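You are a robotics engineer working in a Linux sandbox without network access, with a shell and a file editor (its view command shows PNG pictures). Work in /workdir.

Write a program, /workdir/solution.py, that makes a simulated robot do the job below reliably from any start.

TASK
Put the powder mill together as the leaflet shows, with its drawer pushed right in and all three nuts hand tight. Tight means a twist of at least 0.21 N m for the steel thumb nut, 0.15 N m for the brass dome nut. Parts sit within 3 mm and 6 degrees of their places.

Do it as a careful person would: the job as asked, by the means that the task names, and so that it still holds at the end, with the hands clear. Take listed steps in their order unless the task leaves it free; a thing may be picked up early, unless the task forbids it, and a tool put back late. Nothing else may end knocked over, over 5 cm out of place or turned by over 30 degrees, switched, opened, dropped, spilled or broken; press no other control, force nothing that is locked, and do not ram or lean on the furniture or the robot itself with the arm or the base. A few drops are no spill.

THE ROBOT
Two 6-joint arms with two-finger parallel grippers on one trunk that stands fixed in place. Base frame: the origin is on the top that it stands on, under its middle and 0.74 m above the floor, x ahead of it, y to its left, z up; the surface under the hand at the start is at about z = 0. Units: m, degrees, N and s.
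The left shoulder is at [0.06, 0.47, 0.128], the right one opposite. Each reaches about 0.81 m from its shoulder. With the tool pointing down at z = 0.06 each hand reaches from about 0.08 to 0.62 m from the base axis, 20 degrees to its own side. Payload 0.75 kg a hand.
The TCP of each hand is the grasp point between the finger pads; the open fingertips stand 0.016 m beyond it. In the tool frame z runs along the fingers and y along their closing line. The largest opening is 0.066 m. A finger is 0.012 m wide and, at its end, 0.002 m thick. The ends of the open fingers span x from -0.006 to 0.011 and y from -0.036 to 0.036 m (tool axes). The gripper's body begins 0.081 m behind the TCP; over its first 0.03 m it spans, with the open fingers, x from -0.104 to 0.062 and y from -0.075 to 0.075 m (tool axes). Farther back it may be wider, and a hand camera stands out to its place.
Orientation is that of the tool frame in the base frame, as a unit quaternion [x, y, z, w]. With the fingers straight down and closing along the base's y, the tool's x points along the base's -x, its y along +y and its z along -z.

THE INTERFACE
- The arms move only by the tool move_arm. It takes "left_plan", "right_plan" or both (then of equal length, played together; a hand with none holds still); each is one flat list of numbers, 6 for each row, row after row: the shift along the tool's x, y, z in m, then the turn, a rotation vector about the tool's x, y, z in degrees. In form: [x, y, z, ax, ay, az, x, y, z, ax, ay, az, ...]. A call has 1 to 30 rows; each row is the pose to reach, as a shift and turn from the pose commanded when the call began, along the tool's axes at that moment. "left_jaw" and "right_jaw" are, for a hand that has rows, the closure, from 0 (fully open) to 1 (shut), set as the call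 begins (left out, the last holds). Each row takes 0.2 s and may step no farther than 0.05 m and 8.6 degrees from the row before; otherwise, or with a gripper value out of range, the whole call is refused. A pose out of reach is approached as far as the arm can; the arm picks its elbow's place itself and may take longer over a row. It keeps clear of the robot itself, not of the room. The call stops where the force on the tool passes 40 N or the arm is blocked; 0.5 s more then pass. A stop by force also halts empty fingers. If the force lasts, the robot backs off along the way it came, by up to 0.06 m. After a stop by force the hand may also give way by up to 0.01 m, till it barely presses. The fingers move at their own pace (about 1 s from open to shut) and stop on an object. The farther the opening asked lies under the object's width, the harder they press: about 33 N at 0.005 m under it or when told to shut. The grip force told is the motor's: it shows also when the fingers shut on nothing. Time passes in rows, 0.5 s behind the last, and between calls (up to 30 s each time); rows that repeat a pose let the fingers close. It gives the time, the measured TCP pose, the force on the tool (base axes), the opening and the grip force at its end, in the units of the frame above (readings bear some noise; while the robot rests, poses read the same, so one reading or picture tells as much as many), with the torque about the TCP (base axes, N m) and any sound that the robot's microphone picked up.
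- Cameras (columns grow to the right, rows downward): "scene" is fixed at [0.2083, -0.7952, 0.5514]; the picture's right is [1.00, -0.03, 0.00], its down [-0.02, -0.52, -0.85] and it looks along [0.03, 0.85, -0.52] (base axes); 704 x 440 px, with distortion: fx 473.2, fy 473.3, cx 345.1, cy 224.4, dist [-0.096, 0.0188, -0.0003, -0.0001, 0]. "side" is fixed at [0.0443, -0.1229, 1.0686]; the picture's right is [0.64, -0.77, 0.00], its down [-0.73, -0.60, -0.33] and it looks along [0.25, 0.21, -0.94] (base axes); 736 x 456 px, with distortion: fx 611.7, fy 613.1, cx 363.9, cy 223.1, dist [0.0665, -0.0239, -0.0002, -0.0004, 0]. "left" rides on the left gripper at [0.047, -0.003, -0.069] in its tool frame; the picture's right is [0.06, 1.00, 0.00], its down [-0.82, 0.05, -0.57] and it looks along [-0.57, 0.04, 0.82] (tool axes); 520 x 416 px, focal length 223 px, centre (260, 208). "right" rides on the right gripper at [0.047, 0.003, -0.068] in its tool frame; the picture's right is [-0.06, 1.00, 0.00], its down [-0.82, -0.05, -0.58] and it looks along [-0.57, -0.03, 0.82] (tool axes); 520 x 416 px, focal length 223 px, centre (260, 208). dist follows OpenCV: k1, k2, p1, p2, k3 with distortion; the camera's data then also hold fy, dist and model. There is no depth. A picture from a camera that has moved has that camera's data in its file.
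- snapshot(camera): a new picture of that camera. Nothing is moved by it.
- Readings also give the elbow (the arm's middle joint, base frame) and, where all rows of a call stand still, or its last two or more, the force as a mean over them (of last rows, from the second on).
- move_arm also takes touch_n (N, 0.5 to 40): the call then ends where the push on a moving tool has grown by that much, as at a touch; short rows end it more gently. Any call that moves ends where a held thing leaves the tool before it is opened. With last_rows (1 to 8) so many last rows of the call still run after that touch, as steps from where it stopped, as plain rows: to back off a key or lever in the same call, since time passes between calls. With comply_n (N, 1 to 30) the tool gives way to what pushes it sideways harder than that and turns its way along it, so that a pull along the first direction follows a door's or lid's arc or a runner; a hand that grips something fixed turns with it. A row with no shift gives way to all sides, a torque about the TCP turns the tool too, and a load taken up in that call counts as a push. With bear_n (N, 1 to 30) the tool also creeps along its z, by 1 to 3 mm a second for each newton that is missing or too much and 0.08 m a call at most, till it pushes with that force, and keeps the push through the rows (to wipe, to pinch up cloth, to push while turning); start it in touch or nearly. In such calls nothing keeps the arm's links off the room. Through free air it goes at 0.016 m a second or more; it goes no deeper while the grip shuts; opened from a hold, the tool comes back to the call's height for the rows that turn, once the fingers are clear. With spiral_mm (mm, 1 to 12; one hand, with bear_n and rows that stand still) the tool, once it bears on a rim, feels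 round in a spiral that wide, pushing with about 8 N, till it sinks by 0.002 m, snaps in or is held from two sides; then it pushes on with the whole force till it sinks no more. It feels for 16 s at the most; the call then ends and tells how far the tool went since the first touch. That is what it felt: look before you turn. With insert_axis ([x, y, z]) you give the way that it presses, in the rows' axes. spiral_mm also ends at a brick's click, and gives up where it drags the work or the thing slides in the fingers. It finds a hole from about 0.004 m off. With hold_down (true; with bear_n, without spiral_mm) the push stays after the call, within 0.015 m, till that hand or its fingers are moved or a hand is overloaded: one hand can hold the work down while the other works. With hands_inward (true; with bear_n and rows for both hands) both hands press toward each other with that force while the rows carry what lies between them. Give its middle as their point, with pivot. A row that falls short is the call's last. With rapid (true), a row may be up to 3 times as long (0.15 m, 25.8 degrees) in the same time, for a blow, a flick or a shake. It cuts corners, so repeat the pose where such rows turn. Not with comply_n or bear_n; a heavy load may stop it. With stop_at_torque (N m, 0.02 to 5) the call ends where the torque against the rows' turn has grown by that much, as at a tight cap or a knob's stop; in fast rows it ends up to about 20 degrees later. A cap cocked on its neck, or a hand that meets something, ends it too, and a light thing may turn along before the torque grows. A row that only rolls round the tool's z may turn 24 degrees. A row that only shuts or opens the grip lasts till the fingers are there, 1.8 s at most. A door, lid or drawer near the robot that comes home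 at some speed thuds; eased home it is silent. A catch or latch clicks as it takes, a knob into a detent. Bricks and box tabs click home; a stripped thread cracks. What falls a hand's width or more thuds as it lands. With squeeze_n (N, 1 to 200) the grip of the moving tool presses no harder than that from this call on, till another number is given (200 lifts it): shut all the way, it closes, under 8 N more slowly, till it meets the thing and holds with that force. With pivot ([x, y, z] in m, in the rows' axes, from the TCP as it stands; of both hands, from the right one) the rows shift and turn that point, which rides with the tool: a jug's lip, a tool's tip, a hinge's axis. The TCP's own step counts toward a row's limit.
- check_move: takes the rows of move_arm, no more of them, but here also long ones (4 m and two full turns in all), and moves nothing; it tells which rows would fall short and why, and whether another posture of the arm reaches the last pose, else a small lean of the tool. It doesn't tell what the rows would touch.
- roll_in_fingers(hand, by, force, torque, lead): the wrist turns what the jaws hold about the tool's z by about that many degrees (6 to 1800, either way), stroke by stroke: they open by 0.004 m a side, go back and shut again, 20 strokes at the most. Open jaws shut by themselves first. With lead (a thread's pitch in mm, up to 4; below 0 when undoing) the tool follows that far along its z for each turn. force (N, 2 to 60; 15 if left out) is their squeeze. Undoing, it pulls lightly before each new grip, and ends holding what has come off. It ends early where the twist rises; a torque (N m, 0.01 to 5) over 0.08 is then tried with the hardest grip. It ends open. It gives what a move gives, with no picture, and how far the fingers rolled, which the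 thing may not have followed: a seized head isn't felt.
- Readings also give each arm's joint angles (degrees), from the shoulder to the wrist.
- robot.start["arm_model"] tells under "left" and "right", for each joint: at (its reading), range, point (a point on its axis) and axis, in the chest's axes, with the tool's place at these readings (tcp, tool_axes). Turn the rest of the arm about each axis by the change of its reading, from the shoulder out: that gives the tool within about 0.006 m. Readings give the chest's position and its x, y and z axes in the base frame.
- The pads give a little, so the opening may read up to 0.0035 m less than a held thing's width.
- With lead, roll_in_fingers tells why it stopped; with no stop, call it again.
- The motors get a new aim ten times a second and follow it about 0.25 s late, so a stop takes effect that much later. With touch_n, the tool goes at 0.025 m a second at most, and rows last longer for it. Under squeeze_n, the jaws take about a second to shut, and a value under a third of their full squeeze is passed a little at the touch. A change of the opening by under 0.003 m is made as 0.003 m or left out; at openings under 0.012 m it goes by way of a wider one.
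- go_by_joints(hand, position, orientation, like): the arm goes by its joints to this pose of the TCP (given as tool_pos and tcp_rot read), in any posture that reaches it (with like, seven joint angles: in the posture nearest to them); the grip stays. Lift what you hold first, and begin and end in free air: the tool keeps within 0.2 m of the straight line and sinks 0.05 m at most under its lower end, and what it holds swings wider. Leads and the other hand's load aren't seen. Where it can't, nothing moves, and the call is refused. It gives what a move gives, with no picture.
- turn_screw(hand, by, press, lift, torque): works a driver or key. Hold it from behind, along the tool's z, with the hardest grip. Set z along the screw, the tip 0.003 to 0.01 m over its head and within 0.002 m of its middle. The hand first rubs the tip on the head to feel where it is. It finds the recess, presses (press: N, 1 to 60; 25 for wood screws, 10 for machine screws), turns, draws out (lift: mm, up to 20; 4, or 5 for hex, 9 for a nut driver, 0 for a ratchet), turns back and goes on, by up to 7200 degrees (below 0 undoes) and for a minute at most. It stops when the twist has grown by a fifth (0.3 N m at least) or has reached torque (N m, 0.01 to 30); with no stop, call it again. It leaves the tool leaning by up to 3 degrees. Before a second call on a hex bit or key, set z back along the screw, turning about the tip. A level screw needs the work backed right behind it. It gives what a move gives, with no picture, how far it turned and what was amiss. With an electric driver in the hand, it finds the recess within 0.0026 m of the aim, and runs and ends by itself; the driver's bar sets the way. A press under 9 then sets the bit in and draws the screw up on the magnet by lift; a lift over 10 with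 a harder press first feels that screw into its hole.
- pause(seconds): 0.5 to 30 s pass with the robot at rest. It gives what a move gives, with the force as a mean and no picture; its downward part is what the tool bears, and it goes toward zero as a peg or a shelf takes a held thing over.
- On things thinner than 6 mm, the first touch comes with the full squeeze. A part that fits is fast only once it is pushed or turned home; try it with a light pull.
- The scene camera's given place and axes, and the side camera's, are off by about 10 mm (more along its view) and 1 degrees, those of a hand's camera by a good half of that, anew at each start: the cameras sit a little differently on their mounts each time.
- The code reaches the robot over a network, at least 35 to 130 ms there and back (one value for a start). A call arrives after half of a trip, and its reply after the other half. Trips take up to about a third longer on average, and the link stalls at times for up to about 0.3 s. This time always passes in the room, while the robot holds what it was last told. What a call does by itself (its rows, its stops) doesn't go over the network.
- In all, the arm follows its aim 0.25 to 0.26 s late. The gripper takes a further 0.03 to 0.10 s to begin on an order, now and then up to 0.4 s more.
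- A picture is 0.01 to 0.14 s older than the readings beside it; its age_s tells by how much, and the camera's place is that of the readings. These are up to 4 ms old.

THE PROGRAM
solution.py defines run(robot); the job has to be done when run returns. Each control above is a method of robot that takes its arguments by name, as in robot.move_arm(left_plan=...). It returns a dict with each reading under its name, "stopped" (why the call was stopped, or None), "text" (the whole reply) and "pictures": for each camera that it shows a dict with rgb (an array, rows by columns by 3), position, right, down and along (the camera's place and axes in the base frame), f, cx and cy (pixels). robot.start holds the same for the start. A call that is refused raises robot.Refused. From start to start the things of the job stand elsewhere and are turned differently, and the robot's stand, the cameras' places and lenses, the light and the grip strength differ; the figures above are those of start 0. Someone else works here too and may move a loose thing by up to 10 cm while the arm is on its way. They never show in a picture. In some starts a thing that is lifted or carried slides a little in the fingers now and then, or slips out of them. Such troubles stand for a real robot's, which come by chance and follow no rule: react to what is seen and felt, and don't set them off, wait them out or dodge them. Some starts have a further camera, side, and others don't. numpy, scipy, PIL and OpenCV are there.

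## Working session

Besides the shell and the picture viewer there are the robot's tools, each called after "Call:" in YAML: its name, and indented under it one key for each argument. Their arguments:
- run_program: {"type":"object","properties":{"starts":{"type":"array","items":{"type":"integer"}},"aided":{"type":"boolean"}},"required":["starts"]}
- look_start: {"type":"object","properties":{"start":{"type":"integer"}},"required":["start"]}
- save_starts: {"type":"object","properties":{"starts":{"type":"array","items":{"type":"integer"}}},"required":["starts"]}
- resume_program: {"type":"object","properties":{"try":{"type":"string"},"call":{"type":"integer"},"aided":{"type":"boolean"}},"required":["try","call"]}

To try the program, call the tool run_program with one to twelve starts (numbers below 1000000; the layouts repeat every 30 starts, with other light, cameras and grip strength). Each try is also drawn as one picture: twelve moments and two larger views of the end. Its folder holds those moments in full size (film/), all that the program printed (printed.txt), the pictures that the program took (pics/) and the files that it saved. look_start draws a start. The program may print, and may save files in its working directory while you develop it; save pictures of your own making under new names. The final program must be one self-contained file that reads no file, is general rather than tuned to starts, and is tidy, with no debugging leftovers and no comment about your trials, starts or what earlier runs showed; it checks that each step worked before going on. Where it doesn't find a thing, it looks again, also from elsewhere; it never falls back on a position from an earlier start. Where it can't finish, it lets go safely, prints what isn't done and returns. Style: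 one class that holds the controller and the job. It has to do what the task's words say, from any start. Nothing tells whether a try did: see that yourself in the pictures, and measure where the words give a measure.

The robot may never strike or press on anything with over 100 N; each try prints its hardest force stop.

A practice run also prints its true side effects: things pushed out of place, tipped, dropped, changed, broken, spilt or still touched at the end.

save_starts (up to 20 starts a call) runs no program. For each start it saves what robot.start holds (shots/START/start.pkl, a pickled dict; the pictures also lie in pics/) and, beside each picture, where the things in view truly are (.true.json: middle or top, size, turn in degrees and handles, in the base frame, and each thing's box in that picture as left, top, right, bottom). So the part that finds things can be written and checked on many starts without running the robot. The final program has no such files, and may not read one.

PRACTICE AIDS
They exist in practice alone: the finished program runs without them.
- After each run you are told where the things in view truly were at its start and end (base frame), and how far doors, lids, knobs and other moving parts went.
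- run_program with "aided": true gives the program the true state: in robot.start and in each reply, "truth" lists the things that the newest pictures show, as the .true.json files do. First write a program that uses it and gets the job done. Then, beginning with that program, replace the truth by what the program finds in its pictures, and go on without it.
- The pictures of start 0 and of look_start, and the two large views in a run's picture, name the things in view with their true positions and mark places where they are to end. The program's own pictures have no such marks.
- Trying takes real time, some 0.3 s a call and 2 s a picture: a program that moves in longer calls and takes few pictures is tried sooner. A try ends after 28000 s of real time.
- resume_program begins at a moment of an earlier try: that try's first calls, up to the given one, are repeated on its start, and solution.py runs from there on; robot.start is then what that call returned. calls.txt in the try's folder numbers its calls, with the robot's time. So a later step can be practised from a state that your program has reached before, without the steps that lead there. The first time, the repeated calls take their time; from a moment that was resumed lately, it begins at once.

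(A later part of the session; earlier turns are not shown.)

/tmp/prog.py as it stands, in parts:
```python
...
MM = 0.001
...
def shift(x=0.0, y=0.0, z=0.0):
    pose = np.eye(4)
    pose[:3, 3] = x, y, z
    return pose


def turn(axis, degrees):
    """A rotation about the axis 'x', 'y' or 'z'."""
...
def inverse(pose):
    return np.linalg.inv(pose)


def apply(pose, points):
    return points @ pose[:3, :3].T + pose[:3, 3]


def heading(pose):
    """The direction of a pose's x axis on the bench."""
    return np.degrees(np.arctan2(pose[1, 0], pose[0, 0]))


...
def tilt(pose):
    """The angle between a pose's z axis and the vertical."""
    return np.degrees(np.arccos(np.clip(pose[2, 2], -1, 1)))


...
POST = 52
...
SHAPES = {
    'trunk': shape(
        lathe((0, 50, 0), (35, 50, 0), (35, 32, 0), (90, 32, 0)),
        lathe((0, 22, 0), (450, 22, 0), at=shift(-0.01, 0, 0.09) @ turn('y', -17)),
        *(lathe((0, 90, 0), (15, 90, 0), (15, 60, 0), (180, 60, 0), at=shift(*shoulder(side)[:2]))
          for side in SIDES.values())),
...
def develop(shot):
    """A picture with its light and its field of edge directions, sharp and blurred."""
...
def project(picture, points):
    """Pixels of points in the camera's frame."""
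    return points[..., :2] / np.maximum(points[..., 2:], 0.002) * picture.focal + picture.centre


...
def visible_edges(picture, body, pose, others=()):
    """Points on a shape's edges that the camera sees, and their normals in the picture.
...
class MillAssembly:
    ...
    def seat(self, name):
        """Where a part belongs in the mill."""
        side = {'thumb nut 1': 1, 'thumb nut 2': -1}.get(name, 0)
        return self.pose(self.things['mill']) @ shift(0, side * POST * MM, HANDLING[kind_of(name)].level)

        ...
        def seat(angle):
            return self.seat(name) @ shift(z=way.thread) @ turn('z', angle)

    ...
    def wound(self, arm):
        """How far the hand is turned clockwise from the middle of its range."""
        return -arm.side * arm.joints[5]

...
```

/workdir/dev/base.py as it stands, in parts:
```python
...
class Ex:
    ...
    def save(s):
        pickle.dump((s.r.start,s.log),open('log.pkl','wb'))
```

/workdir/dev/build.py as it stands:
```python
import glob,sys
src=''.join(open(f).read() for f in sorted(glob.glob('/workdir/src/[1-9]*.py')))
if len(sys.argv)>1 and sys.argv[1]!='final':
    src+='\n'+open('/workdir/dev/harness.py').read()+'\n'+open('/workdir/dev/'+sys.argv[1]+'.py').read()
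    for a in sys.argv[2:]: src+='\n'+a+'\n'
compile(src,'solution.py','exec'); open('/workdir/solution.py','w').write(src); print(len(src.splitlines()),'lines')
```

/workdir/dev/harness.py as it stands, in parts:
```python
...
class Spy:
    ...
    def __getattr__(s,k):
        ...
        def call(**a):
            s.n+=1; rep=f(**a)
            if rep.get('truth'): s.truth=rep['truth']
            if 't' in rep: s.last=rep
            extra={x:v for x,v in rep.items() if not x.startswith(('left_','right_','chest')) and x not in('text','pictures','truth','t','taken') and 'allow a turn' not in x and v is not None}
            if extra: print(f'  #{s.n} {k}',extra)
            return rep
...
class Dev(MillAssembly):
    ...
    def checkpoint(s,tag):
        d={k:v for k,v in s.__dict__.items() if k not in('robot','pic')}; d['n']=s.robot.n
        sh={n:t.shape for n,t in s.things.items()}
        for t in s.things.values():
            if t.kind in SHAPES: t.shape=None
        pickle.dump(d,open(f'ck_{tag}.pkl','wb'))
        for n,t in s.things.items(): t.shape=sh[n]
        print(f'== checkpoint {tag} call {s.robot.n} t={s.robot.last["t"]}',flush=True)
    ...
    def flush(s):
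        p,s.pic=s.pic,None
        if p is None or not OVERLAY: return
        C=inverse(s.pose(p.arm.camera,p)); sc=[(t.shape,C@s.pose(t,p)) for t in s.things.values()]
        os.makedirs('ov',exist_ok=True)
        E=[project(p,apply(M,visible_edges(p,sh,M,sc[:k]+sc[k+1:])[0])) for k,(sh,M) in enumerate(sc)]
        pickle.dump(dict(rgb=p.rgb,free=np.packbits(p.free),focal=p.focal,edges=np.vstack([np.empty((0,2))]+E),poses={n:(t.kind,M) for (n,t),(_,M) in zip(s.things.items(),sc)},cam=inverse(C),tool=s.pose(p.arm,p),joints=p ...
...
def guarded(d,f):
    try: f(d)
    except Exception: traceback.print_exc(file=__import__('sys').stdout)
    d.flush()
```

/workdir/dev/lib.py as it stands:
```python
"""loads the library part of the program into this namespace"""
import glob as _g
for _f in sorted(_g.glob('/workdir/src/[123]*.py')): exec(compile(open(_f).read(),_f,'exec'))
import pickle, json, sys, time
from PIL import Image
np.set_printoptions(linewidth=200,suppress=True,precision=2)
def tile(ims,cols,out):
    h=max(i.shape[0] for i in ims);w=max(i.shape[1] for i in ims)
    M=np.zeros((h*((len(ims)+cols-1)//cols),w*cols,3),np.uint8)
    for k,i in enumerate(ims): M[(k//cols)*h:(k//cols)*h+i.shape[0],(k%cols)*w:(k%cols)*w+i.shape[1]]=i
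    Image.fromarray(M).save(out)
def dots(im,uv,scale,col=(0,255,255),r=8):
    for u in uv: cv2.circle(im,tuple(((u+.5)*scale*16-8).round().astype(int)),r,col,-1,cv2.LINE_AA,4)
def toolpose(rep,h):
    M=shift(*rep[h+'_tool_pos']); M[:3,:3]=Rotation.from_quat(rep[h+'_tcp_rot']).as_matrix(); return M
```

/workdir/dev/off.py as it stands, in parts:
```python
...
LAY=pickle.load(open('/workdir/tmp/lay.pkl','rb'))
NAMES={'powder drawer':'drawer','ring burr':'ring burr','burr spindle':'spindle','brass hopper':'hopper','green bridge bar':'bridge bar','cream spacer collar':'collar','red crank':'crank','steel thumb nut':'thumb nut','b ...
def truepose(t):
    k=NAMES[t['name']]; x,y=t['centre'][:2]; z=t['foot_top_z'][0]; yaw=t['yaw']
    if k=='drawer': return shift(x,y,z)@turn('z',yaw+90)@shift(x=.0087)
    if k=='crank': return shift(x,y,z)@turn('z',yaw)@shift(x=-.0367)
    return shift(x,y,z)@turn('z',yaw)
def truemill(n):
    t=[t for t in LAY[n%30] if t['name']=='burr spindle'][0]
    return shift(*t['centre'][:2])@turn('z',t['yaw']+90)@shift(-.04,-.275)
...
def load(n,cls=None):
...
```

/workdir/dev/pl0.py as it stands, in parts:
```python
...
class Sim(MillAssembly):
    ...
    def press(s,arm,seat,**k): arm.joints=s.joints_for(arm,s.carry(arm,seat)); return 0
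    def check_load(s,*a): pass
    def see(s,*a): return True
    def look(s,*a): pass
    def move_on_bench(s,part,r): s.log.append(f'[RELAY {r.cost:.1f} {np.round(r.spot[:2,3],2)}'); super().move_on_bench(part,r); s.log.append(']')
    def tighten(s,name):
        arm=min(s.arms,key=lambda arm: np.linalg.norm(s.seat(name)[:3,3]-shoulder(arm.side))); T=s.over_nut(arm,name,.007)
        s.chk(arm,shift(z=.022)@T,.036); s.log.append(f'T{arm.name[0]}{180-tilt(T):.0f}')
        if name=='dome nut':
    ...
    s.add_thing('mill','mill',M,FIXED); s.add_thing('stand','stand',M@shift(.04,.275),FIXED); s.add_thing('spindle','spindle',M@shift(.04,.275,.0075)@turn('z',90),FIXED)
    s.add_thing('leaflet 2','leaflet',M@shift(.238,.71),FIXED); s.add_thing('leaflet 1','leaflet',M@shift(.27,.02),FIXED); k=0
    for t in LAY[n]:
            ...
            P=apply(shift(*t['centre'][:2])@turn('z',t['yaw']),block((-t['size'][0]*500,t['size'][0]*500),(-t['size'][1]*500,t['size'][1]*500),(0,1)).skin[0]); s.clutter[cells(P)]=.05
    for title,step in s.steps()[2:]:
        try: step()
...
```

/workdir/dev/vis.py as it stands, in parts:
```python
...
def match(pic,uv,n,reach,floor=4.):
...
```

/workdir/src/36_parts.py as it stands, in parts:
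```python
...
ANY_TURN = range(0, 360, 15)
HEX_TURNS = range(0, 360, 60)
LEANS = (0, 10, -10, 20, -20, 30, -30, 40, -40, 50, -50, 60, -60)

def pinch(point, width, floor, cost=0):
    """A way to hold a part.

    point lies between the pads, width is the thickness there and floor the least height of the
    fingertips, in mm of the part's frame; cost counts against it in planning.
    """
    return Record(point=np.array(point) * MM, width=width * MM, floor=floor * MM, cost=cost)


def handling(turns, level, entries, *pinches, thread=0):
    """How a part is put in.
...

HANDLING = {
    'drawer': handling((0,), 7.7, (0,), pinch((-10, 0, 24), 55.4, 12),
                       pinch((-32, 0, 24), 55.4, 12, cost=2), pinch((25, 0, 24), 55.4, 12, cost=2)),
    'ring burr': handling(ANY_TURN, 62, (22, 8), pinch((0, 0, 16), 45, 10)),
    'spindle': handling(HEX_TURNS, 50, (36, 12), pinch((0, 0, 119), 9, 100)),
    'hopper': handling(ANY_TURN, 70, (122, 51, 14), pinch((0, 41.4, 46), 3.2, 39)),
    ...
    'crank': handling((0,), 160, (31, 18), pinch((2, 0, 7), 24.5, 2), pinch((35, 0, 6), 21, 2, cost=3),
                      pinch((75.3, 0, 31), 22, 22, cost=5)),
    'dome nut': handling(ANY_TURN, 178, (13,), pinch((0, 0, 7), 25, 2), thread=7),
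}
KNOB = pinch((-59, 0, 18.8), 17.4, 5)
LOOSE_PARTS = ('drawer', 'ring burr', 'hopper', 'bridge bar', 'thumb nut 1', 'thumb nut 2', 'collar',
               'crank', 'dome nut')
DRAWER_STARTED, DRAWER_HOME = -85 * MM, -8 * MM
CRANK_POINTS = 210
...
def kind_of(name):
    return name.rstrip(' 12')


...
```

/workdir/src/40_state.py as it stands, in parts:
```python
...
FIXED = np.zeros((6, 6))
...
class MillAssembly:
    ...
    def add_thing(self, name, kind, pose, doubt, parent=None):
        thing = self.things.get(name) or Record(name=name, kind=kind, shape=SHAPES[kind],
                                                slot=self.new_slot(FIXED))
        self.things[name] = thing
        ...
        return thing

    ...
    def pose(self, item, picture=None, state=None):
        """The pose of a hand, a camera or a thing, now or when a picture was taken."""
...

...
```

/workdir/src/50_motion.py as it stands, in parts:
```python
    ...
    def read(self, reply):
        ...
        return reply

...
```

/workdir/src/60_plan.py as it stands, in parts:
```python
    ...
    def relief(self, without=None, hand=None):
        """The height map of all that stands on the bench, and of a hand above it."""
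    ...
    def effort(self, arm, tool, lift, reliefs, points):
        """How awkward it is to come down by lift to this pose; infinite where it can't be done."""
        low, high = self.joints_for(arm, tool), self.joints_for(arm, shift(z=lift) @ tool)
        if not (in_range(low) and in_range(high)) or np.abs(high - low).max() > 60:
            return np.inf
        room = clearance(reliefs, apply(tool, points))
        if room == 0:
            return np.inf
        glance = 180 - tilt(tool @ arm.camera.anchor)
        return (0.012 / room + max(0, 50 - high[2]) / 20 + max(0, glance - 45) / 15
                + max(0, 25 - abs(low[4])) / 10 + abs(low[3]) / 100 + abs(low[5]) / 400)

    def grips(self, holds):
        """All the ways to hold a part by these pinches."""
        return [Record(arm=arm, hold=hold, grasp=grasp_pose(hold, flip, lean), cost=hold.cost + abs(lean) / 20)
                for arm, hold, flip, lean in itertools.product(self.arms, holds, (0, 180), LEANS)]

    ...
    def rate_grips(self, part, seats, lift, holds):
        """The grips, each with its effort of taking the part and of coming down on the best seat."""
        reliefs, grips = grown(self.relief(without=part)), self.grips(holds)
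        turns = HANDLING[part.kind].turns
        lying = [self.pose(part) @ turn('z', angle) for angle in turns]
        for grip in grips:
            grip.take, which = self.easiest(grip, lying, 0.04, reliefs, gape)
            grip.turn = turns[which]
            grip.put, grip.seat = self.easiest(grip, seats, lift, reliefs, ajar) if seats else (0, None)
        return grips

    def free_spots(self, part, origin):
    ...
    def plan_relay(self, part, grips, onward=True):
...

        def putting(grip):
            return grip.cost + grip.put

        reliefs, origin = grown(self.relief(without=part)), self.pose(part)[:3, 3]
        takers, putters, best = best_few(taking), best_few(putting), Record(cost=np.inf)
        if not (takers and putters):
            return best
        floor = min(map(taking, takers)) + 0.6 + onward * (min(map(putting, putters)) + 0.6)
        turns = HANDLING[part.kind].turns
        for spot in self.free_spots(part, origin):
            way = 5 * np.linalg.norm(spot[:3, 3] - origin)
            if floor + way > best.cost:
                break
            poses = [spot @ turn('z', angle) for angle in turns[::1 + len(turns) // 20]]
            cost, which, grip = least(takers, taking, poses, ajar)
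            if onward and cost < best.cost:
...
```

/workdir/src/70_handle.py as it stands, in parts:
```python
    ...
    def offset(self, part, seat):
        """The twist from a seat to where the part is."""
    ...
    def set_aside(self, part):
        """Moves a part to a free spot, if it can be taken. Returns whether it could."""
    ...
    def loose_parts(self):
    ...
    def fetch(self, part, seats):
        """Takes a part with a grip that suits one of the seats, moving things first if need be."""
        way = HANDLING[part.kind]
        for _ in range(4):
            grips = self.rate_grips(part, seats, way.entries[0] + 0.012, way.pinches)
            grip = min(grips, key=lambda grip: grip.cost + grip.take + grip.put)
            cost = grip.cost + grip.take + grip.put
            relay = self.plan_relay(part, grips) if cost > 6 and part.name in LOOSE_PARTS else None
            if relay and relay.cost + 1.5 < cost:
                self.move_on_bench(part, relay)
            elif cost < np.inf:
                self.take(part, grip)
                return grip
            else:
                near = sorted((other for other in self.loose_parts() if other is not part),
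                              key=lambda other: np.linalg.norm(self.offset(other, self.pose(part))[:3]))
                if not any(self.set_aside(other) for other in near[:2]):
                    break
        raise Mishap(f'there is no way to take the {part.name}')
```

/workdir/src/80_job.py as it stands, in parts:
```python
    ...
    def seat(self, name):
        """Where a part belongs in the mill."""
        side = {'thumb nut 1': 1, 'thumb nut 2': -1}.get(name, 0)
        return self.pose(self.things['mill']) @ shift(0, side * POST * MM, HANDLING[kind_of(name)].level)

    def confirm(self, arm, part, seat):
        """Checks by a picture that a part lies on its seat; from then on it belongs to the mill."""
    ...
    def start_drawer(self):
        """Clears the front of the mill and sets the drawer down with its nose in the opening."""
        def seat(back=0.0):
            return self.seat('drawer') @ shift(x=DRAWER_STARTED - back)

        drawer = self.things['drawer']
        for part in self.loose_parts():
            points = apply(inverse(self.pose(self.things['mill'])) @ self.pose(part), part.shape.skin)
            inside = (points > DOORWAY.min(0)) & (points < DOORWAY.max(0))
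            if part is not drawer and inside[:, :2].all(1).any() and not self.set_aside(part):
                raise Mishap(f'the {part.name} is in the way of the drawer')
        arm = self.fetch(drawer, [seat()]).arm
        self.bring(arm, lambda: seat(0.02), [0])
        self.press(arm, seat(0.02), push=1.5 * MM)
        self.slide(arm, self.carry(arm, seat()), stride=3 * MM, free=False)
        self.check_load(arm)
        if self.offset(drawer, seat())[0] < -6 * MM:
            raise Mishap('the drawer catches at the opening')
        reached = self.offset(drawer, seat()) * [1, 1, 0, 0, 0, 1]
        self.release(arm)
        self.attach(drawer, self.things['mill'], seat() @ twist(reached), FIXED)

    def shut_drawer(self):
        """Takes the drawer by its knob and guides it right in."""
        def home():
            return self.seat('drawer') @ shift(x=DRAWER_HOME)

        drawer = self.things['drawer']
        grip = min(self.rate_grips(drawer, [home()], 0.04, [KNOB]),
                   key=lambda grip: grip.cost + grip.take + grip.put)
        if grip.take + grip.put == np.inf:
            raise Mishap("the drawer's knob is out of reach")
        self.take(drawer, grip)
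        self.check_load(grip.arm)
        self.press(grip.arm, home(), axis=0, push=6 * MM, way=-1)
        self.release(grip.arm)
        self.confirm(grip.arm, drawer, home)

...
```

```bash
cd /workdir/dev; python - <<'E' 2>&1 | tail -30
import sys; sys.argv=['',0,'2']
src=open('pl0.py').read().replace("    def check_load(s,*a): pass","""    def check_load(s,*a): pass
    def rate_grips(s,part,*a):
        g=super().rate_grips(part,*a)
        if part.name=='crank' and not hasattr(s,'x'):
            s.x=1; print(s.pose(part)[:3,3],heading(s.pose(part)))
            for k in range(0,len(g),13): print(g[k].arm.name,g[k].hold.point,np.round([x.take for x in g[k:k+13]],1),np.round([x.put for x in g[k:k+13]],1))
        return g""")
exec(src)
E
```

```text
[ 0.42 -0.07  0.  ] -105.00000000000001
left [0.   0.   0.01] [inf inf inf inf inf inf inf inf inf inf inf inf inf] [inf inf inf inf inf 2.4 3.8 2.  3.6 2.1 4.4 2.3 5.7]
left [0.   0.   0.01] [inf inf inf inf inf inf inf inf inf inf inf inf inf] [inf inf inf inf inf 2.6 3.6 2.  3.6 2.1 4.4 2.3 5.7]
left [0.04 0.   0.01] [inf inf inf inf inf inf inf inf inf inf inf inf inf] [inf inf inf inf inf inf inf inf inf inf inf inf inf]
left [0.04 0.   0.01] [inf inf inf inf inf inf inf inf inf inf inf inf inf] [inf inf inf inf inf inf inf inf inf inf inf inf inf]
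left [0.08 0.   0.03] [inf inf inf inf inf inf inf inf inf inf inf inf inf] [inf inf inf 1.  inf 1.  inf 1.1 inf 1.2 5.4 1.4 inf]
left [0.08 0.   0.03] [inf inf inf inf inf inf inf inf inf inf inf inf inf] [inf inf inf inf 1.4 inf 2.  inf 2.7 inf 3.5 inf 4.7]
right [0.   0.   0.01] [inf inf inf inf inf inf inf inf inf inf inf inf inf] [1.5 1.6 1.5 1.8 2.2 1.9 3.  2.  3.7 2.2 4.9 2.3 5.7]
right [0.   0.   0.01] [inf inf inf inf inf inf inf inf inf inf inf inf inf] [1.5 1.5 1.5 1.8 2.2 1.9 3.  2.  3.7 2.1 4.9 2.3 5.7]
right [0.04 0.   0.01] [inf inf inf inf inf inf inf inf inf inf inf inf inf] [0.7 0.9 0.9 1.  1.8 1.1 2.6 1.2 4.1 1.3 4.9 1.4 5.8]
right [0.04 0.   0.01] [inf inf inf inf inf inf inf inf inf inf inf inf inf] [0.7 1.1 0.8 1.1 1.6 1.8 2.4 2.2 3.2 2.3 4.  2.4 4.8]
right [0.08 0.   0.03] [inf inf inf inf inf inf inf inf inf inf inf inf inf] [0.8 0.9 0.8 1.  1.3 1.  2.  1.1 2.7 1.2 4.5 1.3 inf]
right [0.08 0.   0.03] [inf inf inf inf inf inf inf inf inf inf inf inf inf] [0.6 0.6 0.6 0.6 1.3 0.9 2.  1.1 2.8 1.3 3.7 inf 4.7]
2 [RELAY 1.6 [ 0.18 -0.24] br:r0.0+0.7+0.0 ] [RELAY 2.1 [0.22 0.04] co:r0.0+0.6+0.0 ] dr:r0.5+1.9+3.4 dr:r1.0+1.0+3.5 ri:r0.0+1.7+3.0 sp:l1.5+0.7+1.6 ho:l2.0+0.6+2.3 br:r0.0+0.7+1.6 th1:r1.5+2.2+2.0 th2:r0.0+1.2+1.5 Tr0 Tr0 co:r0.0+0.6+1.5 [RELAY 1.2 [ 0.38 -0.28] do:r0.0+0.6+0.0 ] [RELAY 1.1 [ 0.38 -0.28] do:r0.0+0.5+0.0 ] [RELAY 1.1 [ 0.38 -0.28] do:r0.0+0.5+0.0 ] [RELAY 1.1 [ 0.38 -0.28] do:r0.0+0.5+0.0 ] !!put in the crank: Mishap('there is no way to take the crank') 11s
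```

```bash
cd /workdir; python - <<'E'
p='src/36_parts.py'; s=open(p).read()
s=s.replace('''def pinch(point, width, floor, cost=0):''','''def pinch(point, width, floor, cost=0, flips=(0, 180)):''').replace('''    fingertips, in mm of the part's frame; cost counts against it in planning.
''','''    fingertips, in mm of the part's frame. cost counts against it in planning, and flips are
    the turns of the hand about the point that suit it.
''').replace("floor=floor * MM, cost=cost)","floor=floor * MM, cost=cost, flips=flips)").replace("22, 22, cost=5)","22, 22, cost=5, flips=range(0, 360, 20))")
open(p,'w').write(s)
p='src/60_plan.py'; s=open(p).read()
s=s.replace("for arm, hold, flip, lean in itertools.product(self.arms, holds, (0, 180), LEANS)]","for arm in self.arms for hold in holds for flip in hold.flips for lean in LEANS]")
open(p,'w').write(s)
E
cd dev; sed -i 's/M@shift(.27,.02)/M@shift(.283,.02)/' pl0.py; cat > pl1.py <<'E'
src=open('pl0.py').read(); src=src[:src.index('    for title,step in')]+'''    o=[]
    def takes(): return {p.name:min(g.cost+g.take for g in s.rate_grips(p,[],0,HANDLING[p.kind].pinches)) for p in s.loose_parts()}
    a=takes()
    for nm in ('spindle','hopper','bridge bar','thumb nut 1','thumb nut 2','collar'): s.add_thing('g'+nm,kind_of(nm),s.seat(nm)@turn('z',90),FIXED)
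    b=takes()
    print(n,'L' if any(t['name']=='mill leaflet' for t in LAY[n]) else '?',*[f'{k[:2]} {a[k]:.1f}/{b[k]:.1f} {np.round(apply(inverse(M),s.pose(s.things[k])[:3,3])[:2]*1000)}' for k in a if max(a[k],b[k])>4],flush=True)
'''
exec(src)
E
export OMP_NUM_THREADS=1 OPENBLAS_NUM_THREADS=1; python pl1.py 0 > ../tmp/o0 & python pl1.py 1 > ../tmp/o1; wait; cat ../tmp/o0 ../tmp/o1 | sort -n
```

```text
0 L cr 6.5/7.0 [ 13. 119.]
1 L
2 L cr 7.2/9.1 [101.  23.]
3 L
4 L
5 L
6 L
7 L
8 L th 4.5/5.2 [-52. -86.]
9 L
10 L cr 5.6/6.7 [73. 32.]
11 L co 3.7/4.3 [ 76. -46.]
12 L th 4.5/5.2 [-61. -89.]
13 L
14 ?
15 ? cr 4.6/7.6 [99. 62.]
16 L th 5.2/5.2 [-60. -86.]
17 L
18 L th inf/inf [-116.  -24.]
19 L
20 ? cr 5.2/7.1 [107.  -9.]
21 L
22 L
23 L br inf/inf [82. 37.]
24 ?
25 L
26 ? th 4.6/5.2 [-91. -85.] cr 1.7/6.0 [115.  31.]
27 L
28 L cr 3.9/4.5 [  54. -105.]
29 L co 6.3/6.3 [ 75. -23.]
```

```bash
cd /workdir/dev; cat > pl2.py <<'E'
from off import *
D=pickle.load(open('/workdir/tmp/cal0.pkl','rb')); ims=[]
for n,k in ((138,'thumb nut'),(143,'bridge bar')):
    M=truemill(n)
    for t in LAY[n%30]:
        if NAMES.get(t['name'])==k: print(n,np.round(apply(inverse(M),np.array(t['centre']))*1000),t['foot_top_z'],t['tilt'],t['yaw']-heading(M),M[:2,3])
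    T=min([truepose(t) for t in LAY[n%30] if NAMES.get(t['name'])==k],key=lambda P:np.linalg.norm((P-M)[:3,3]))
    V=[]
    for r in D[n]:
        p=develop(dict(rgb=r[0],f=r[2],cx=r[3][0]+.5,cy=r[3][1]+.5)); p.camera=r[4]; p.free=r[1].copy(); V.append(p)
    V=sorted(V,key=lambda p:-len(visible_edges(p,SHAPES[k],inverse(p.camera)@T,[(SHAPES['mill'],inverse(p.camera)@M)])[0]))[:3]
    for p in V:
        u,v=project(p,apply(inverse(p.camera),T[:3,3])).astype(int).clip(0,[519,415])
        ims.append(cv2.resize(cv2.copyMakeBorder(p.rgb,90,90,90,90,0)[v:v+180,u:u+180],(400,400),interpolation=cv2.INTER_CUBIC))
tile(ims,3,'/workdir/tmp/a.png')
E
python pl2.py
```

```text
138 [-116.  -24.    7.] [0.0, 0.014] 0 82.0 [ 0.33 -0.06]
138 [-132. -133.    7.] [0.0, 0.014] 0 50.0 [ 0.33 -0.06]
143 [82. 37.  6.] [0.0, 0.012] 0 103.0 [ 0.3  -0.05]
```

View /workdir/tmp/a.png

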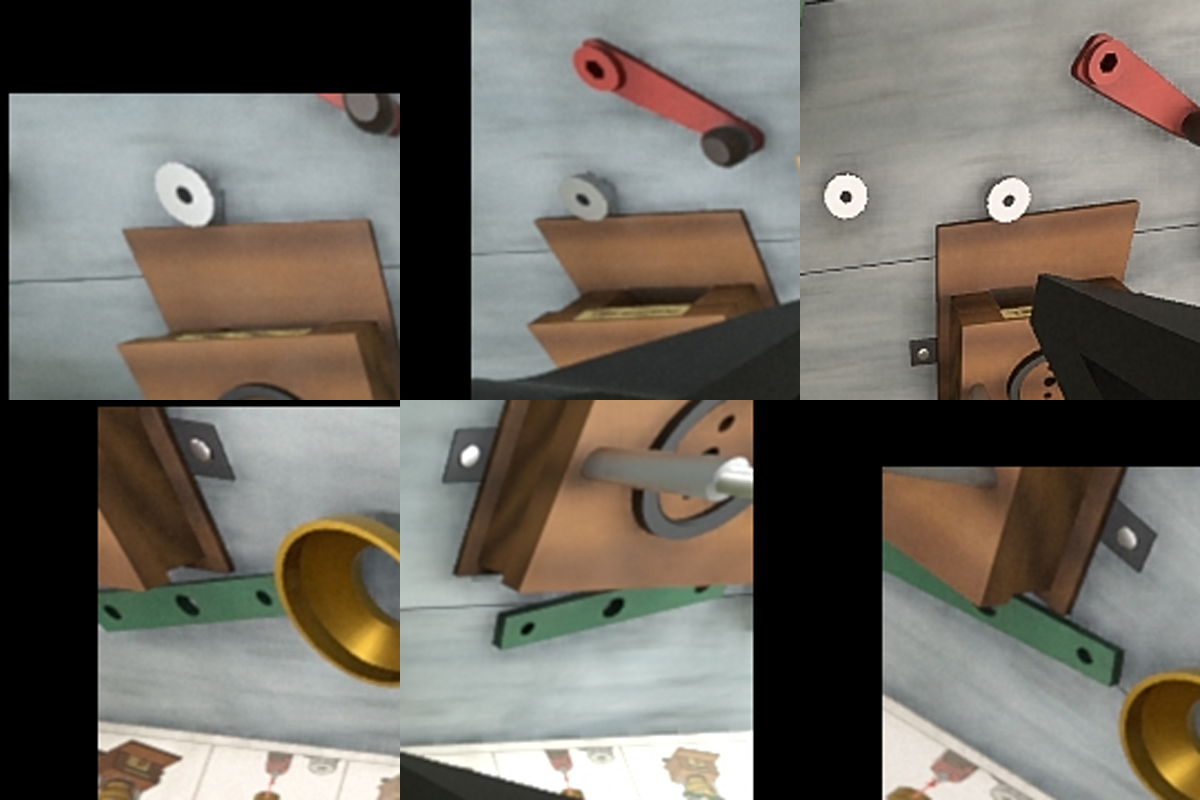

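```bash
cd /workdir; python - <<'E'
p='src/36_parts.py'; s=open(p).read()
a=s.index("HANDLING = {"); b=s.index("KNOB = ")
s=s[:a]+'''def round_pinches(height, width, floor):
    """A round part is held by its middle, or a little aside where room is tight."""
    return pinch((0, 0, height), width, floor), pinch((2.5, 0, height), width, floor + 1, cost=3)


HANDLING = {
    'drawer': handling((0,), 7.7, (0,), pinch((-10, 0, 24), 55.4, 12),
                       pinch((-32, 0, 24), 55.4, 12, cost=2), pinch((25, 0, 24), 55.4, 12, cost=2)),
    'ring burr': handling(ANY_TURN, 62, (22, 8), *round_pinches(16, 45, 10)),
    'spindle': handling(HEX_TURNS, 50, (36, 12), pinch((0, 0, 119), 9, 100)),
    'hopper': handling(ANY_TURN, 70, (122, 51, 14), pinch((0, 41.4, 46), 3.2, 39)),
    'bridge bar': handling((0, 180), 130, (61, 47, 27), pinch((0, 0, 6), 22, 2),
                           pinch((28, 0, 6), 22, 2, cost=4), pinch((58, 0, 6), 22, 2, cost=7)),
    'thumb nut': handling(ANY_TURN, 142, (15,), *round_pinches(7, 27.6, 2), thread=7),
    'collar': handling(ANY_TURN, 142, (49, 35), *round_pinches(10, 24, 3)),
    'crank': handling((0,), 160, (31, 18), pinch((2, 0, 7), 24.5, 2), pinch((35, 0, 6), 21, 2, cost=3),
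                      pinch((75.3, 0, 31), 22, 22, cost=5, flips=range(0, 360, 20))),
    'dome nut': handling(ANY_TURN, 178, (13,), *round_pinches(7, 25, 2), thread=7),
}
'''+s[b:]
open(p,'w').write(s)
E
cd dev; export OMP_NUM_THREADS=1 OPENBLAS_NUM_THREADS=1; python pl0.py 0 > ../tmp/o0 & python pl0.py 1 > ../tmp/o1; wait; cat ../tmp/o0 ../tmp/o1 | sort -n | python -c "
import sys,re
for l in sys.stdin:
    o=[];inr=False
    for w in l.split():
        m=re.match(r'(\w+):([lr])([\d.]+)\+([\d.inf]+)\+([\d.inf]+)',w)
        if w.startswith('[RELAY'): inr=True
        if m and not inr and sum(map(float,m.groups()[2:]))<6: continue
        if w==']': inr=False
        o.append(w)
    print(*o)"
```

```text
0 br:r1.5+1.2+4.0 Tl0 Tr0 cr:l5.5+1.3+0.9 Tl0 13s
1 [RELAY 1.8 [0.14 0.12] cr:l0.0+0.8+0.0 ] dr:r0.5+0.9+6.4 Tl0 Tr0 Tr1 12s
2 [RELAY 1.6 [ 0.18 -0.24] br:r0.0+0.7+0.0 ] [RELAY 2.1 [0.22 0.04] co:r0.0+0.6+0.0 ] Tr0 Tr0 cr:r7.0+5.9+2.9 Tr0 14s
3 [RELAY 1.8 [0.14 0.2 ] ] !!push the drawer in: Mishap("the drawer's knob is out of reach") 1s
4 [RELAY 3.4 [0.3 0.2] th1:l0.0+1.8+0.0 ] dr:r0.5+0.9+6.4 Tl0 Tr0 Tr0 13s
5 [RELAY 3.0 [ 0.14 -0.04] co:r0.0+1.8+0.0 ] dr:r0.5+0.9+6.4 [RELAY 6.8 [0.22 0.04] ri:l0.5+0.9+inf ] Tr0 Tr0 Tr0 14s
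6 [RELAY 2.3 [ 0.26 -0.28] co:r0.0+0.7+0.0 ] dr:r0.5+0.9+6.4 [RELAY 6.1 [0.14 0.08] ri:l0.0+0.7+inf ] Tr0 Tr0 Tr0 15s
7 [RELAY 4.3 [ 0.14 -0.08] co:r0.0+3.2+0.0 ] dr:r0.5+0.9+6.4 br:r1.5+1.3+4.5 Tl0 Tr0 Tl0 16s
8 dr:l0.5+0.9+6.4 br:r1.5+0.9+3.6 th1:r1.0+3.5+2.5 Tl0 Tr0 Tl0 14s
9 [RELAY 1.7 [0.14 0.16] th1:l0.0+0.5+0.0 ] dr:r0.5+1.8+6.3 Tl0 Tr0 Tl0 13s
10 [RELAY 2.7 [ 0.14 -0.2 ] ] [RELAY 2.9 [ 0.34 -0.24] th1:r0.0+1.1+0.0 ] dr:r0.5+0.9+6.3 [RELAY 6.6 [0.14 0.08] ri:l0.5+0.8+inf ] Tr0 Tr0 cr:r7.0+2.3+1.2 Tr0 17s
11 dr:r0.5+1.8+6.3 Tl0 Tr0 [RELAY 11.3 [ 0.34 -0.16] cr:r7.0+2.2+0.0 ] [RELAY 2.7 [ 0.3 -0.2] cr:r0.5+1.3+0.0 ] [RELAY 1.2 [ 0.3 -0.2] cr:r0.0+0.6+0.0 ] [RELAY 1.2 [ 0.3 -0.2] cr:r0.0+0.6+0.0 ] !!put in the collar: Mishap('there is no way to take the collar') 14s
12 [RELAY 2.0 [0.18 0.16] ho:l0.0+0.6+0.0 ] [RELAY 3.7 [0.42 0.12] dr:l0.0+0.9+inf ] dr:r0.5+0.9+6.4 [RELAY 6.8 [0.42 0.36] ri:l0.5+1.2+inf ] th1:r1.0+3.5+2.0 Tl0 Tr0 Tr0 16s
13 [RELAY 2.2 [0.22 0.16] cr:l0.0+0.9+0.0 ] dr:r0.5+1.2+6.3 ri:l0.5+0.8+6.2 Tr0 Tr0 Tr0 13s
14 [RELAY 2.0 [ 0.18 -0.28] br:r0.0+0.7+0.0 ] dr:r0.5+0.9+6.4 [RELAY 5.2 [0.14 0.08] ri:l0.0+0.6+inf ] Tr0 Tr0 Tr0 13s
15 dr:r0.5+1.0+6.4 Tr0 Tr0 cr:r1.0+6.6+1.6 Tr0 11s
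16 [RELAY 2.1 [ 0.22 -0.12] cr:r0.0+0.9+0.0 ] dr:l0.5+0.9+6.4 th1:r1.5+3.7+2.0 Tl0 Tr0 Tl1 14s
17 [RELAY 2.2 [ 0.14 -0.2 ] ] dr:r0.5+0.9+6.4 Tr0 Tr0 Tr0 12s
18 [RELAY 10.3 [ 0.3 -0.2] th1:r5.0+3.6+0.0 ] [RELAY 2.2 [0.14 0.16] cr:l0.0+0.6+0.0 ] dr:r0.5+0.9+6.4 [RELAY 6.1 [0.14 0.08] ri:l0.0+0.9+inf ] ho:r1.5+1.1+3.4 Tr0 Tr0 Tr0 16s
19 dr:r0.5+0.9+6.3 Tl0 Tr0 Tl0 11s
20 [RELAY 2.6 [ 0.22 -0. ] ] dr:r0.5+1.0+6.4 Tr0 Tr0 cr:r6.0+1.7+0.6 Tr0 12s
21 dr:r0.5+0.9+6.4 Tl0 Tr0 Tr0 11s
22 [RELAY 1.6 [0.14 0.12] ri:l0.0+0.6+0.0 ] dr:l0.5+0.9+6.4 Tl0 Tr0 Tr0 14s
23 dr:r0.5+0.9+6.4 br:l9.0+2.3+1.2 !ROUTE Tl0 Tr0 Tr0 13s
24 [RELAY 1.8 [ 0.18 -0.32] co:r0.0+0.6+0.0 ] dr:r0.5+0.9+6.4 ho:r2.5+3.5+2.3 th1:r2.0+5.7+4.0 Tr0 Tr0 Tr0 14s
25 dr:l0.5+0.9+6.4 Tl0 Tr0 Tr0 10s
26 dr:r0.5+0.9+6.4 [RELAY 5.2 [0.18 0.04] ri:l0.0+1.0+inf ] th1:r1.0+3.6+1.7 Tr0 Tr0 cr:r5.0+3.1+0.6 Tr0 13s
27 [RELAY 1.5 [ 0.22 -0.12] ri:r0.0+0.6+0.0 ] [RELAY 4.6 [ 0.14 -0.12] th1:r0.0+3.2+0.0 ] Tl0 Tr0 Tl1 14s
28 [RELAY 1.6 [ 0.14 -0.12] th1:r0.0+0.6+0.0 ] dr:r0.5+1.2+6.3 Tl0 Tr0 Tr0 12s
29 [RELAY 1.5 [ 0.22 -0.32] ri:r0.0+0.6+0.0 ] dr:r0.5+1.0+6.4 Tr0 Tr0 [RELAY 1.5 [ 0.46 -0.4 ] ] [RELAY 1.3 [ 0.46 -0.4 ] ] [RELAY 1.3 [ 0.46 -0.4 ] ] [RELAY 1.3 [ 0.46 -0.4 ] ] !!put in the collar: Mishap('there is no way to take the collar') 14s
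```

```bash
cd /workdir; python - <<'E'
p='src/36_parts.py'; s=open(p).read()
s=s.replace("cost=0, flips=(0, 180)):","cost=0, flips=(0, 180), leans=LEANS):").replace("""cost counts against it in planning, and flips are
    the turns of the hand about the point that suit it.""","""cost counts against it in planning; flips and leans
    are the turns of the hand about the vertical and about its closing line that suit it.""").replace("floor=floor * MM, cost=cost, flips=flips)","floor=floor * MM, cost=cost,\n                  flips=flips, leans=leans)").replace("KNOB = pinch((-59, 0, 18.8), 17.4, 5)","KNOB = pinch((-59, 0, 18.8), 17.4, 5, leans=(28, -28, 38, -38))")
open(p,'w').write(s)
p='src/60_plan.py'; s=open(p).read()
s=s.replace("for lean in LEANS]","for lean in hold.leans]").replace("0.012 / room","0.016 / room")
s=s.replace("""if seats else (0, None)
""","""if seats else (0, None)
            grip.put += 2 * grip.hold.cost
""").replace("+ 0.6 + onward * (min(map(putting, putters)) + 0.6)","+ 0.8 + onward * (min(map(putting, putters)) + 0.8)")
open(p,'w').write(s)
p='src/80_job.py'; s=open(p).read()
s=s.replace("[home()], 0.04, [KNOB])","[home() @ shift(x=-6 * MM)], 0.04, [KNOB])")
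open(p,'w').write(s)
E
cd dev; python - <<'E' 2>&1 | tail -30
import sys; sys.argv=['',0,'11','29']
src=open('pl0.py').read().replace("    def check_load(s,*a): pass","""    def check_load(s,*a): pass
    def rate_grips(s,part,*a):
        g=super().rate_grips(part,*a)
        if part.name=='collar' and not hasattr(s,'x'):
            s.x=1; print(s.pose(part)[:3,3],heading(s.pose(part)))
            for k in range(0,len(g),26): print(g[k].arm.name,g[k].hold.point,np.round([x.take for x in g[k:k+13]],1),np.round([x.put for x in g[k:k+13]],1))
            r=s.relief(); Image.fromarray(((r/.27).clip(0,1)[40:440][::-1]**.5*255).astype(np.uint8)).save('../tmp/a.png')
        return g""")
exec(src)
E
```

```text
[ 0.35 -0.09  0.  ] 164.0
left [0.   0.   0.01] [inf inf inf inf inf inf inf inf inf inf inf inf inf] [inf 3.  2.8 2.5 2.7 2.5 3.4 2.7 4.2 2.8 5.4 2.9 6.3]
left [0.   0.   0.01] [inf inf inf inf inf inf inf inf inf inf inf inf inf] [ inf  9.   8.9  8.5  8.7  8.5  9.4  8.6 10.2  8.8 11.3  8.9 12.3]
right [0.   0.   0.01] [inf inf inf inf inf inf inf inf inf inf inf inf inf] [2.3 2.3 2.  2.4 2.7 2.5 3.3 2.6 4.  2.7 5.4 2.8 6.2]
right [0.   0.   0.01] [inf inf inf inf inf inf inf inf inf inf inf inf inf] [ 8.4  8.3  8.   8.4  8.7  8.5  9.3  8.6 10.   8.7 11.4  8.8 12.2]
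11 dr:l0.0+0.8+1.0 dr:l1.4+9.8+3.7 ri:l0.0+0.7+4.4 sp:l0.5+0.8+1.6 ho:l1.5+0.9+2.5 br:r0.0+0.8+4.4 th1:r0.5+1.2+2.5 th2:r0.5+1.1+2.0 Tl0 Tr0 [RELAY 11.8 [ 0.34 -0.16] cr:r7.0+2.5+10.0 ] [RELAY 3.1 [ 0.3 -0.2] cr:r0.5+1.6+0.0 ] [RELAY 1.5 [ 0.3 -0.2] cr:r0.0+0.8+0.0 ] [RELAY 1.5 [ 0.3 -0.2] cr:r0.0+0.8+0.0 ] !!put in the collar: Mishap('there is no way to take the collar') 10s
[ 0.41 -0.18  0.  ] 119.0
left [0.   0.   0.01] [inf inf inf inf inf inf inf inf inf inf inf inf inf] [ inf  inf  inf  inf  inf  inf  inf  inf  inf  8.9  5.4  9.2 12.1]
left [0.   0.   0.01] [inf inf inf inf inf inf inf inf inf inf inf inf inf] [ inf  inf  inf  inf  inf  inf  inf  inf  inf 10.8 11.3  inf 18.1]
right [0.   0.   0.01] [inf inf inf inf inf inf inf inf inf inf inf inf inf] [2.  2.  2.  2.1 2.7 2.2 3.5 2.4 4.5 2.8 5.5 3.  6.4]
right [0.   0.   0.01] [inf inf inf inf inf inf inf inf inf inf inf inf inf] [ 8.   8.   8.   8.1  8.7  8.2  9.5  8.4 10.5  8.8 11.4  9.  12.4]
29 [RELAY 1.8 [ 0.22 -0.32] ri:r0.0+0.8+0.0 ] dr:r0.0+0.9+1.1 dr:r1.4+1.3+2.7 ri:r0.0+0.7+4.1 sp:r1.5+1.4+1.2 ho:r2.5+1.4+1.7 br:r0.0+0.8+4.1 th1:r0.0+0.9+2.0 th2:r0.0+0.8+2.0 Tr0 Tr0 [RELAY 1.9 [ 0.46 -0.4 ] do:r0.0+0.9+0.0 ] [RELAY 1.7 [ 0.46 -0.4 ] do:r0.0+0.8+0.0 ] [RELAY 1.7 [ 0.46 -0.4 ] do:r0.0+0.8+0.0 ] [RELAY 1.7 [ 0.46 -0.4 ] do:r0.0+0.8+0.0 ] !!put in the collar: Mishap('there is no way to take the collar') 14s
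```

```bash
cd /workdir; python - <<'E'
p='src/36_parts.py'; s=open(p).read()
s=s.replace("leans=(28, -28, 38, -38)","leans=(22, -22, 30, -30)").replace("""pinch((-10, 0, 24), 55.4, 12),
                       pinch((-32, 0, 24), 55.4, 12, cost=2), pinch((25, 0, 24), 55.4, 12, cost=2)),""","""pinch((-20, 0, 24), 55.4, 12),
                       pinch((-34, 0, 24), 55.4, 12, cost=2), pinch((25, 0, 24), 55.4, 12, cost=2)),""").replace("DRAWER_STARTED, DRAWER_HOME = -85 * MM, -8 * MM","DRAWER_OUT, DRAWER_STARTED, DRAWER_HOME = -104 * MM, -68 * MM, -8 * MM")
open(p,'w').write(s)
p='src/80_job.py'; s=open(p).read()
s=s.replace("""        side = {'thumb nut 1': 1, 'thumb nut 2': -1}.get(name, 0)
        return self.pose(self.things['mill']) @ shift(0, side * POST * MM, HANDLING[kind_of(name)].level)
""","""        side = {'thumb nut 1': 1, 'thumb nut 2': -1}.get(name, 0)
        return (self.pose(self.things['mill']) @ shift(0, side * POST * MM, HANDLING[kind_of(name)].level)
                @ turn('z', 90 if name == 'bridge bar' else 0))
""")
s=s.replace("""        def seat(back=0.0):
            return self.seat('drawer') @ shift(x=DRAWER_STARTED - back)
""","""        def seat(x=DRAWER_STARTED):
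            return self.seat('drawer') @ shift(x=x)
""").replace("seat(0.02)","seat(DRAWER_OUT)")
open(p,'w').write(s)
p='src/70_handle.py'; s=open(p).read()
s=s.replace("""                near = sorted((other for other in self.loose_parts() if other is not part),
                              key=lambda other: np.linalg.norm(self.offset(other, self.pose(part))[:3]))
                if not any(self.set_aside(other) for other in near[:2]):
                    break
""","""                near = [other for other in self.loose_parts() if other is not part
                        and np.linalg.norm(self.offset(other, self.pose(part))[:3]) < 0.13]
                if not any(self.set_aside(other) for other in self.random.permutation(near)):
                    break
""").replace("cost > 6 and","cost > 7 and")
open(p,'w').write(s)
E
cd dev; cat > plf.py <<'E'
import sys,re
for l in sys.stdin:
    o=[];inr=False
    for w in l.split():
        m=re.match(r'(\w+):([lr])([\d.]+)\+([\d.inf]+)\+([\d.inf]+)',w)
        if w.startswith('[RELAY'): inr=True; o.append('['); continue
        if inr and not m and w[0]!='!' and w!=']': continue
        if m and not inr and sum(map(float,m.groups()[2:]))<7: continue
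        if m and inr: w=w.rsplit('+',1)[0]
        if w==']': inr=False
        if w[0]=='T' and w[-1]=='0': continue
        o.append(w)
    print(*o)
E
sed -i "s/{np.round(r.spot\[:2,3\],2)}/{r.spot[0,3]:.2f},{r.spot[1,3]:.2f}/" pl0.py
export OMP_NUM_THREADS=1 OPENBLAS_NUM_THREADS=1; python pl0.py 0 > ../tmp/o0 & python pl0.py 1 > ../tmp/o1; wait; cat ../tmp/o0 ../tmp/o1 | sort -n | python plf.py
```

```text
0 br:r1.0+1.2+4.9 [ cr:l6.0+1.2 ] 13s
1 [ cr:l0.0+1.0 ] Tr1 12s
2 [ br:r0.0+0.9 ] [ co:r0.0+0.7 ] [ dr:l0.0+1.0 ] [ cr:r6.0+4.1 ] 14s
3 [ ri:l0.0+0.7 ] [ dr:l0.0+1.1 ] dr:r1.5+3.9+3.9 13s
4 [ th1:l0.0+2.3 ] 11s
5 [ co:r0.0+2.3 ] [ ri:l0.5+1.1 ] 13s
6 [ co:r0.0+0.9 ] [ ri:l0.0+0.9 ] 13s
7 [ co:r0.0+4.2 ] 12s
8 th1:r1.5+4.7+2.5 12s
9 [ th1:l0.0+0.7 ] dr:r1.5+3.9+3.9 12s
10 [ br:r0.5+1.2 ] [ th1:r0.0+1.4 ] dr:r1.1+4.4+2.5 [ ri:l0.5+1.0 ] [ cr:r5.0+2.2 ] 16s
11 dr:r1.5+3.9+3.9 co:r1.0+4.3+2.4 11s
12 [ ho:l0.0+0.8 ] [ dr:l0.0+0.7 ] [ ri:l0.5+1.5 ] th1:r1.5+4.7+2.5 15s
13 [ cr:l0.0+1.1 ] dr:l1.5+2.6+3.9 ri:l0.5+1.0+8.2 12s
14 [ br:r0.0+0.9 ] [ ri:l0.0+0.7 ] 13s
15 cr:r1.0+8.6+2.1 10s
16 [ cr:r0.0+1.2 ] th1:r1.5+4.7+2.5 Tl1 13s
17 [ cr:r0.0+1.3 ] 11s
18 [ th1:r5.0+4.6 ] [ cr:l0.0+0.8 ] [ ri:l0.0+1.0 ] ho:r1.5+1.3+4.4 15s
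19 dr:r1.5+2.6+3.9 11s
20 [ co:r0.0+0.7 ] [ cr:r5.5+2.1 ] 13s
21 11s
22 [ ri:l0.0+0.7 ] dr:l1.1+4.4+2.5 13s
23 dr:r1.1+4.5+2.5 [ br:l9.0+2.8 !ROUTE ] 13s
24 [ co:r0.0+0.8 ] ho:r2.5+4.0+2.6 12s
25 11s
26 [ ri:l0.0+1.3 ] th1:r1.5+4.7+2.4 [ cr:r5.0+1.3 ] 14s
27 [ ri:r0.0+0.7 ] [ th1:r0.0+4.2 ] cr:r0.5+4.2+3.2 Tl1 14s
28 [ th1:r0.0+0.7 ] dr:r1.5+3.1+3.9 cr:r1.0+4.5+2.5 11s
29 [ ri:r0.0+0.8 ] co:r1.5+5.8+3.5 13s
```

```bash
cd /workdir/dev; cat > t12.py <<'E'
TRUE={v:k for k,v in NAMES.items()}
class Full(Dev):
    done=0
    def steps(s): return super().steps()[s.done:]
    def tr(s,name):
        """true pose of a part in the true mill frame"""
        T=[truepose(t) if abs(t['tilt'])<60 else None for t in s.robot.truth or [] if t['name']==TRUE.get(kind_of(name))]
        if not hasattr(s,'M'):
            for t in s.robot.truth or []:
                if t['name']=='burr spindle' and t['foot_top_z'][0]<.01: s.M=shift(*t['centre'][:2])@turn('z',t['yaw']+90)@shift(-.04,-.275)
        if not T or not hasattr(s,'M') or name not in s.things: return '-'
        e=inverse(s.pose(s.things['mill']))@s.pose(s.things[name]); L=[t for t in s.robot.truth if t['name']==TRUE[kind_of(name)]]
        t=min(L,key=lambda t:np.linalg.norm((inverse(s.M)@truepose(t))[:3,3]-e[:3,3])); P=inverse(s.M)@truepose(t)
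        return f'true {np.round(P[:3,3]*1000,1)} y{heading(P):.0f} t{t["tilt"]} est {np.round(e[:3,3]*1000,1)} y{heading(e):.0f} t{tilt(e):.1f}'
    def attempt(s,title,step):
        print('=====',title,'#',s.robot.n,flush=True); r=super().attempt(title,step)
        if r and title!='let go':
            s.done+=1; s.flush(); s.checkpoint(f'{s.done:02d}')
        return r
    def look(s,arm):
        p=super().look(arm); s.tr('spindle'); return p
    def take(s,part,g):
        print(f' take {part.name} {g.arm.name} pinch {g.hold.point*1000} cost {g.cost:.1f}+{g.take:.1f}+{g.put:.1f}'); super().take(part,g); print('  taken w',g.arm.width,s.tr(part.name))
    def check_load(s,arm,*a):
        try: super().check_load(arm,*a)
        finally:
            if arm.load: print('     load',s.tr(arm.load.name),'w',arm.width)
    def press(s,arm,*a,**k):
        r=super().press(arm,*a,**k); print(f'  press left {r*1000:.1f} F',s.robot.last[arm.name+'_force']); return r
    def confirm(s,arm,part,seat):
        try: super().confirm(arm,part,seat)
        finally: print('  CONFIRM',part.name,s.tr(part.name))
    def twist_felt(s,arm,reply):
        r=super().twist_felt(arm,reply); print(f'    twist {r:.2f} wound {s.wound(arm):.0f} w {arm.width} tcp',np.round(apply(inverse(s.pose(s.things["mill"])),s.pose(arm)[:3,3])*1000,1)); return r
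    def draw_up(s,arm,nut,idle):
        r=super().draw_up(arm,nut,idle); print(f'  DRAWN {r:.2f} idle {idle:.2f}'); return r
    def grip_nut(s,arm,name,*a):
        super().grip_nut(arm,name,*a); print('   regrip w',arm.width,s.tr(name))
    def locate(s,names,pics):
        super().locate(names,pics); print(' located',*[f'{n}{np.round(s.pose(s.things[n])[:2,3]*1000)}' for n in names])
def run(robot): guarded(Full(robot),Full.run)
E
sed -i "s/            if extra: print(f'  #{s.n} {k}',extra)/            if extra: print(f'  #{s.n} {k}',str(extra)[:300])/" harness.py
python build.py t12
```

```text
1775 lines
```

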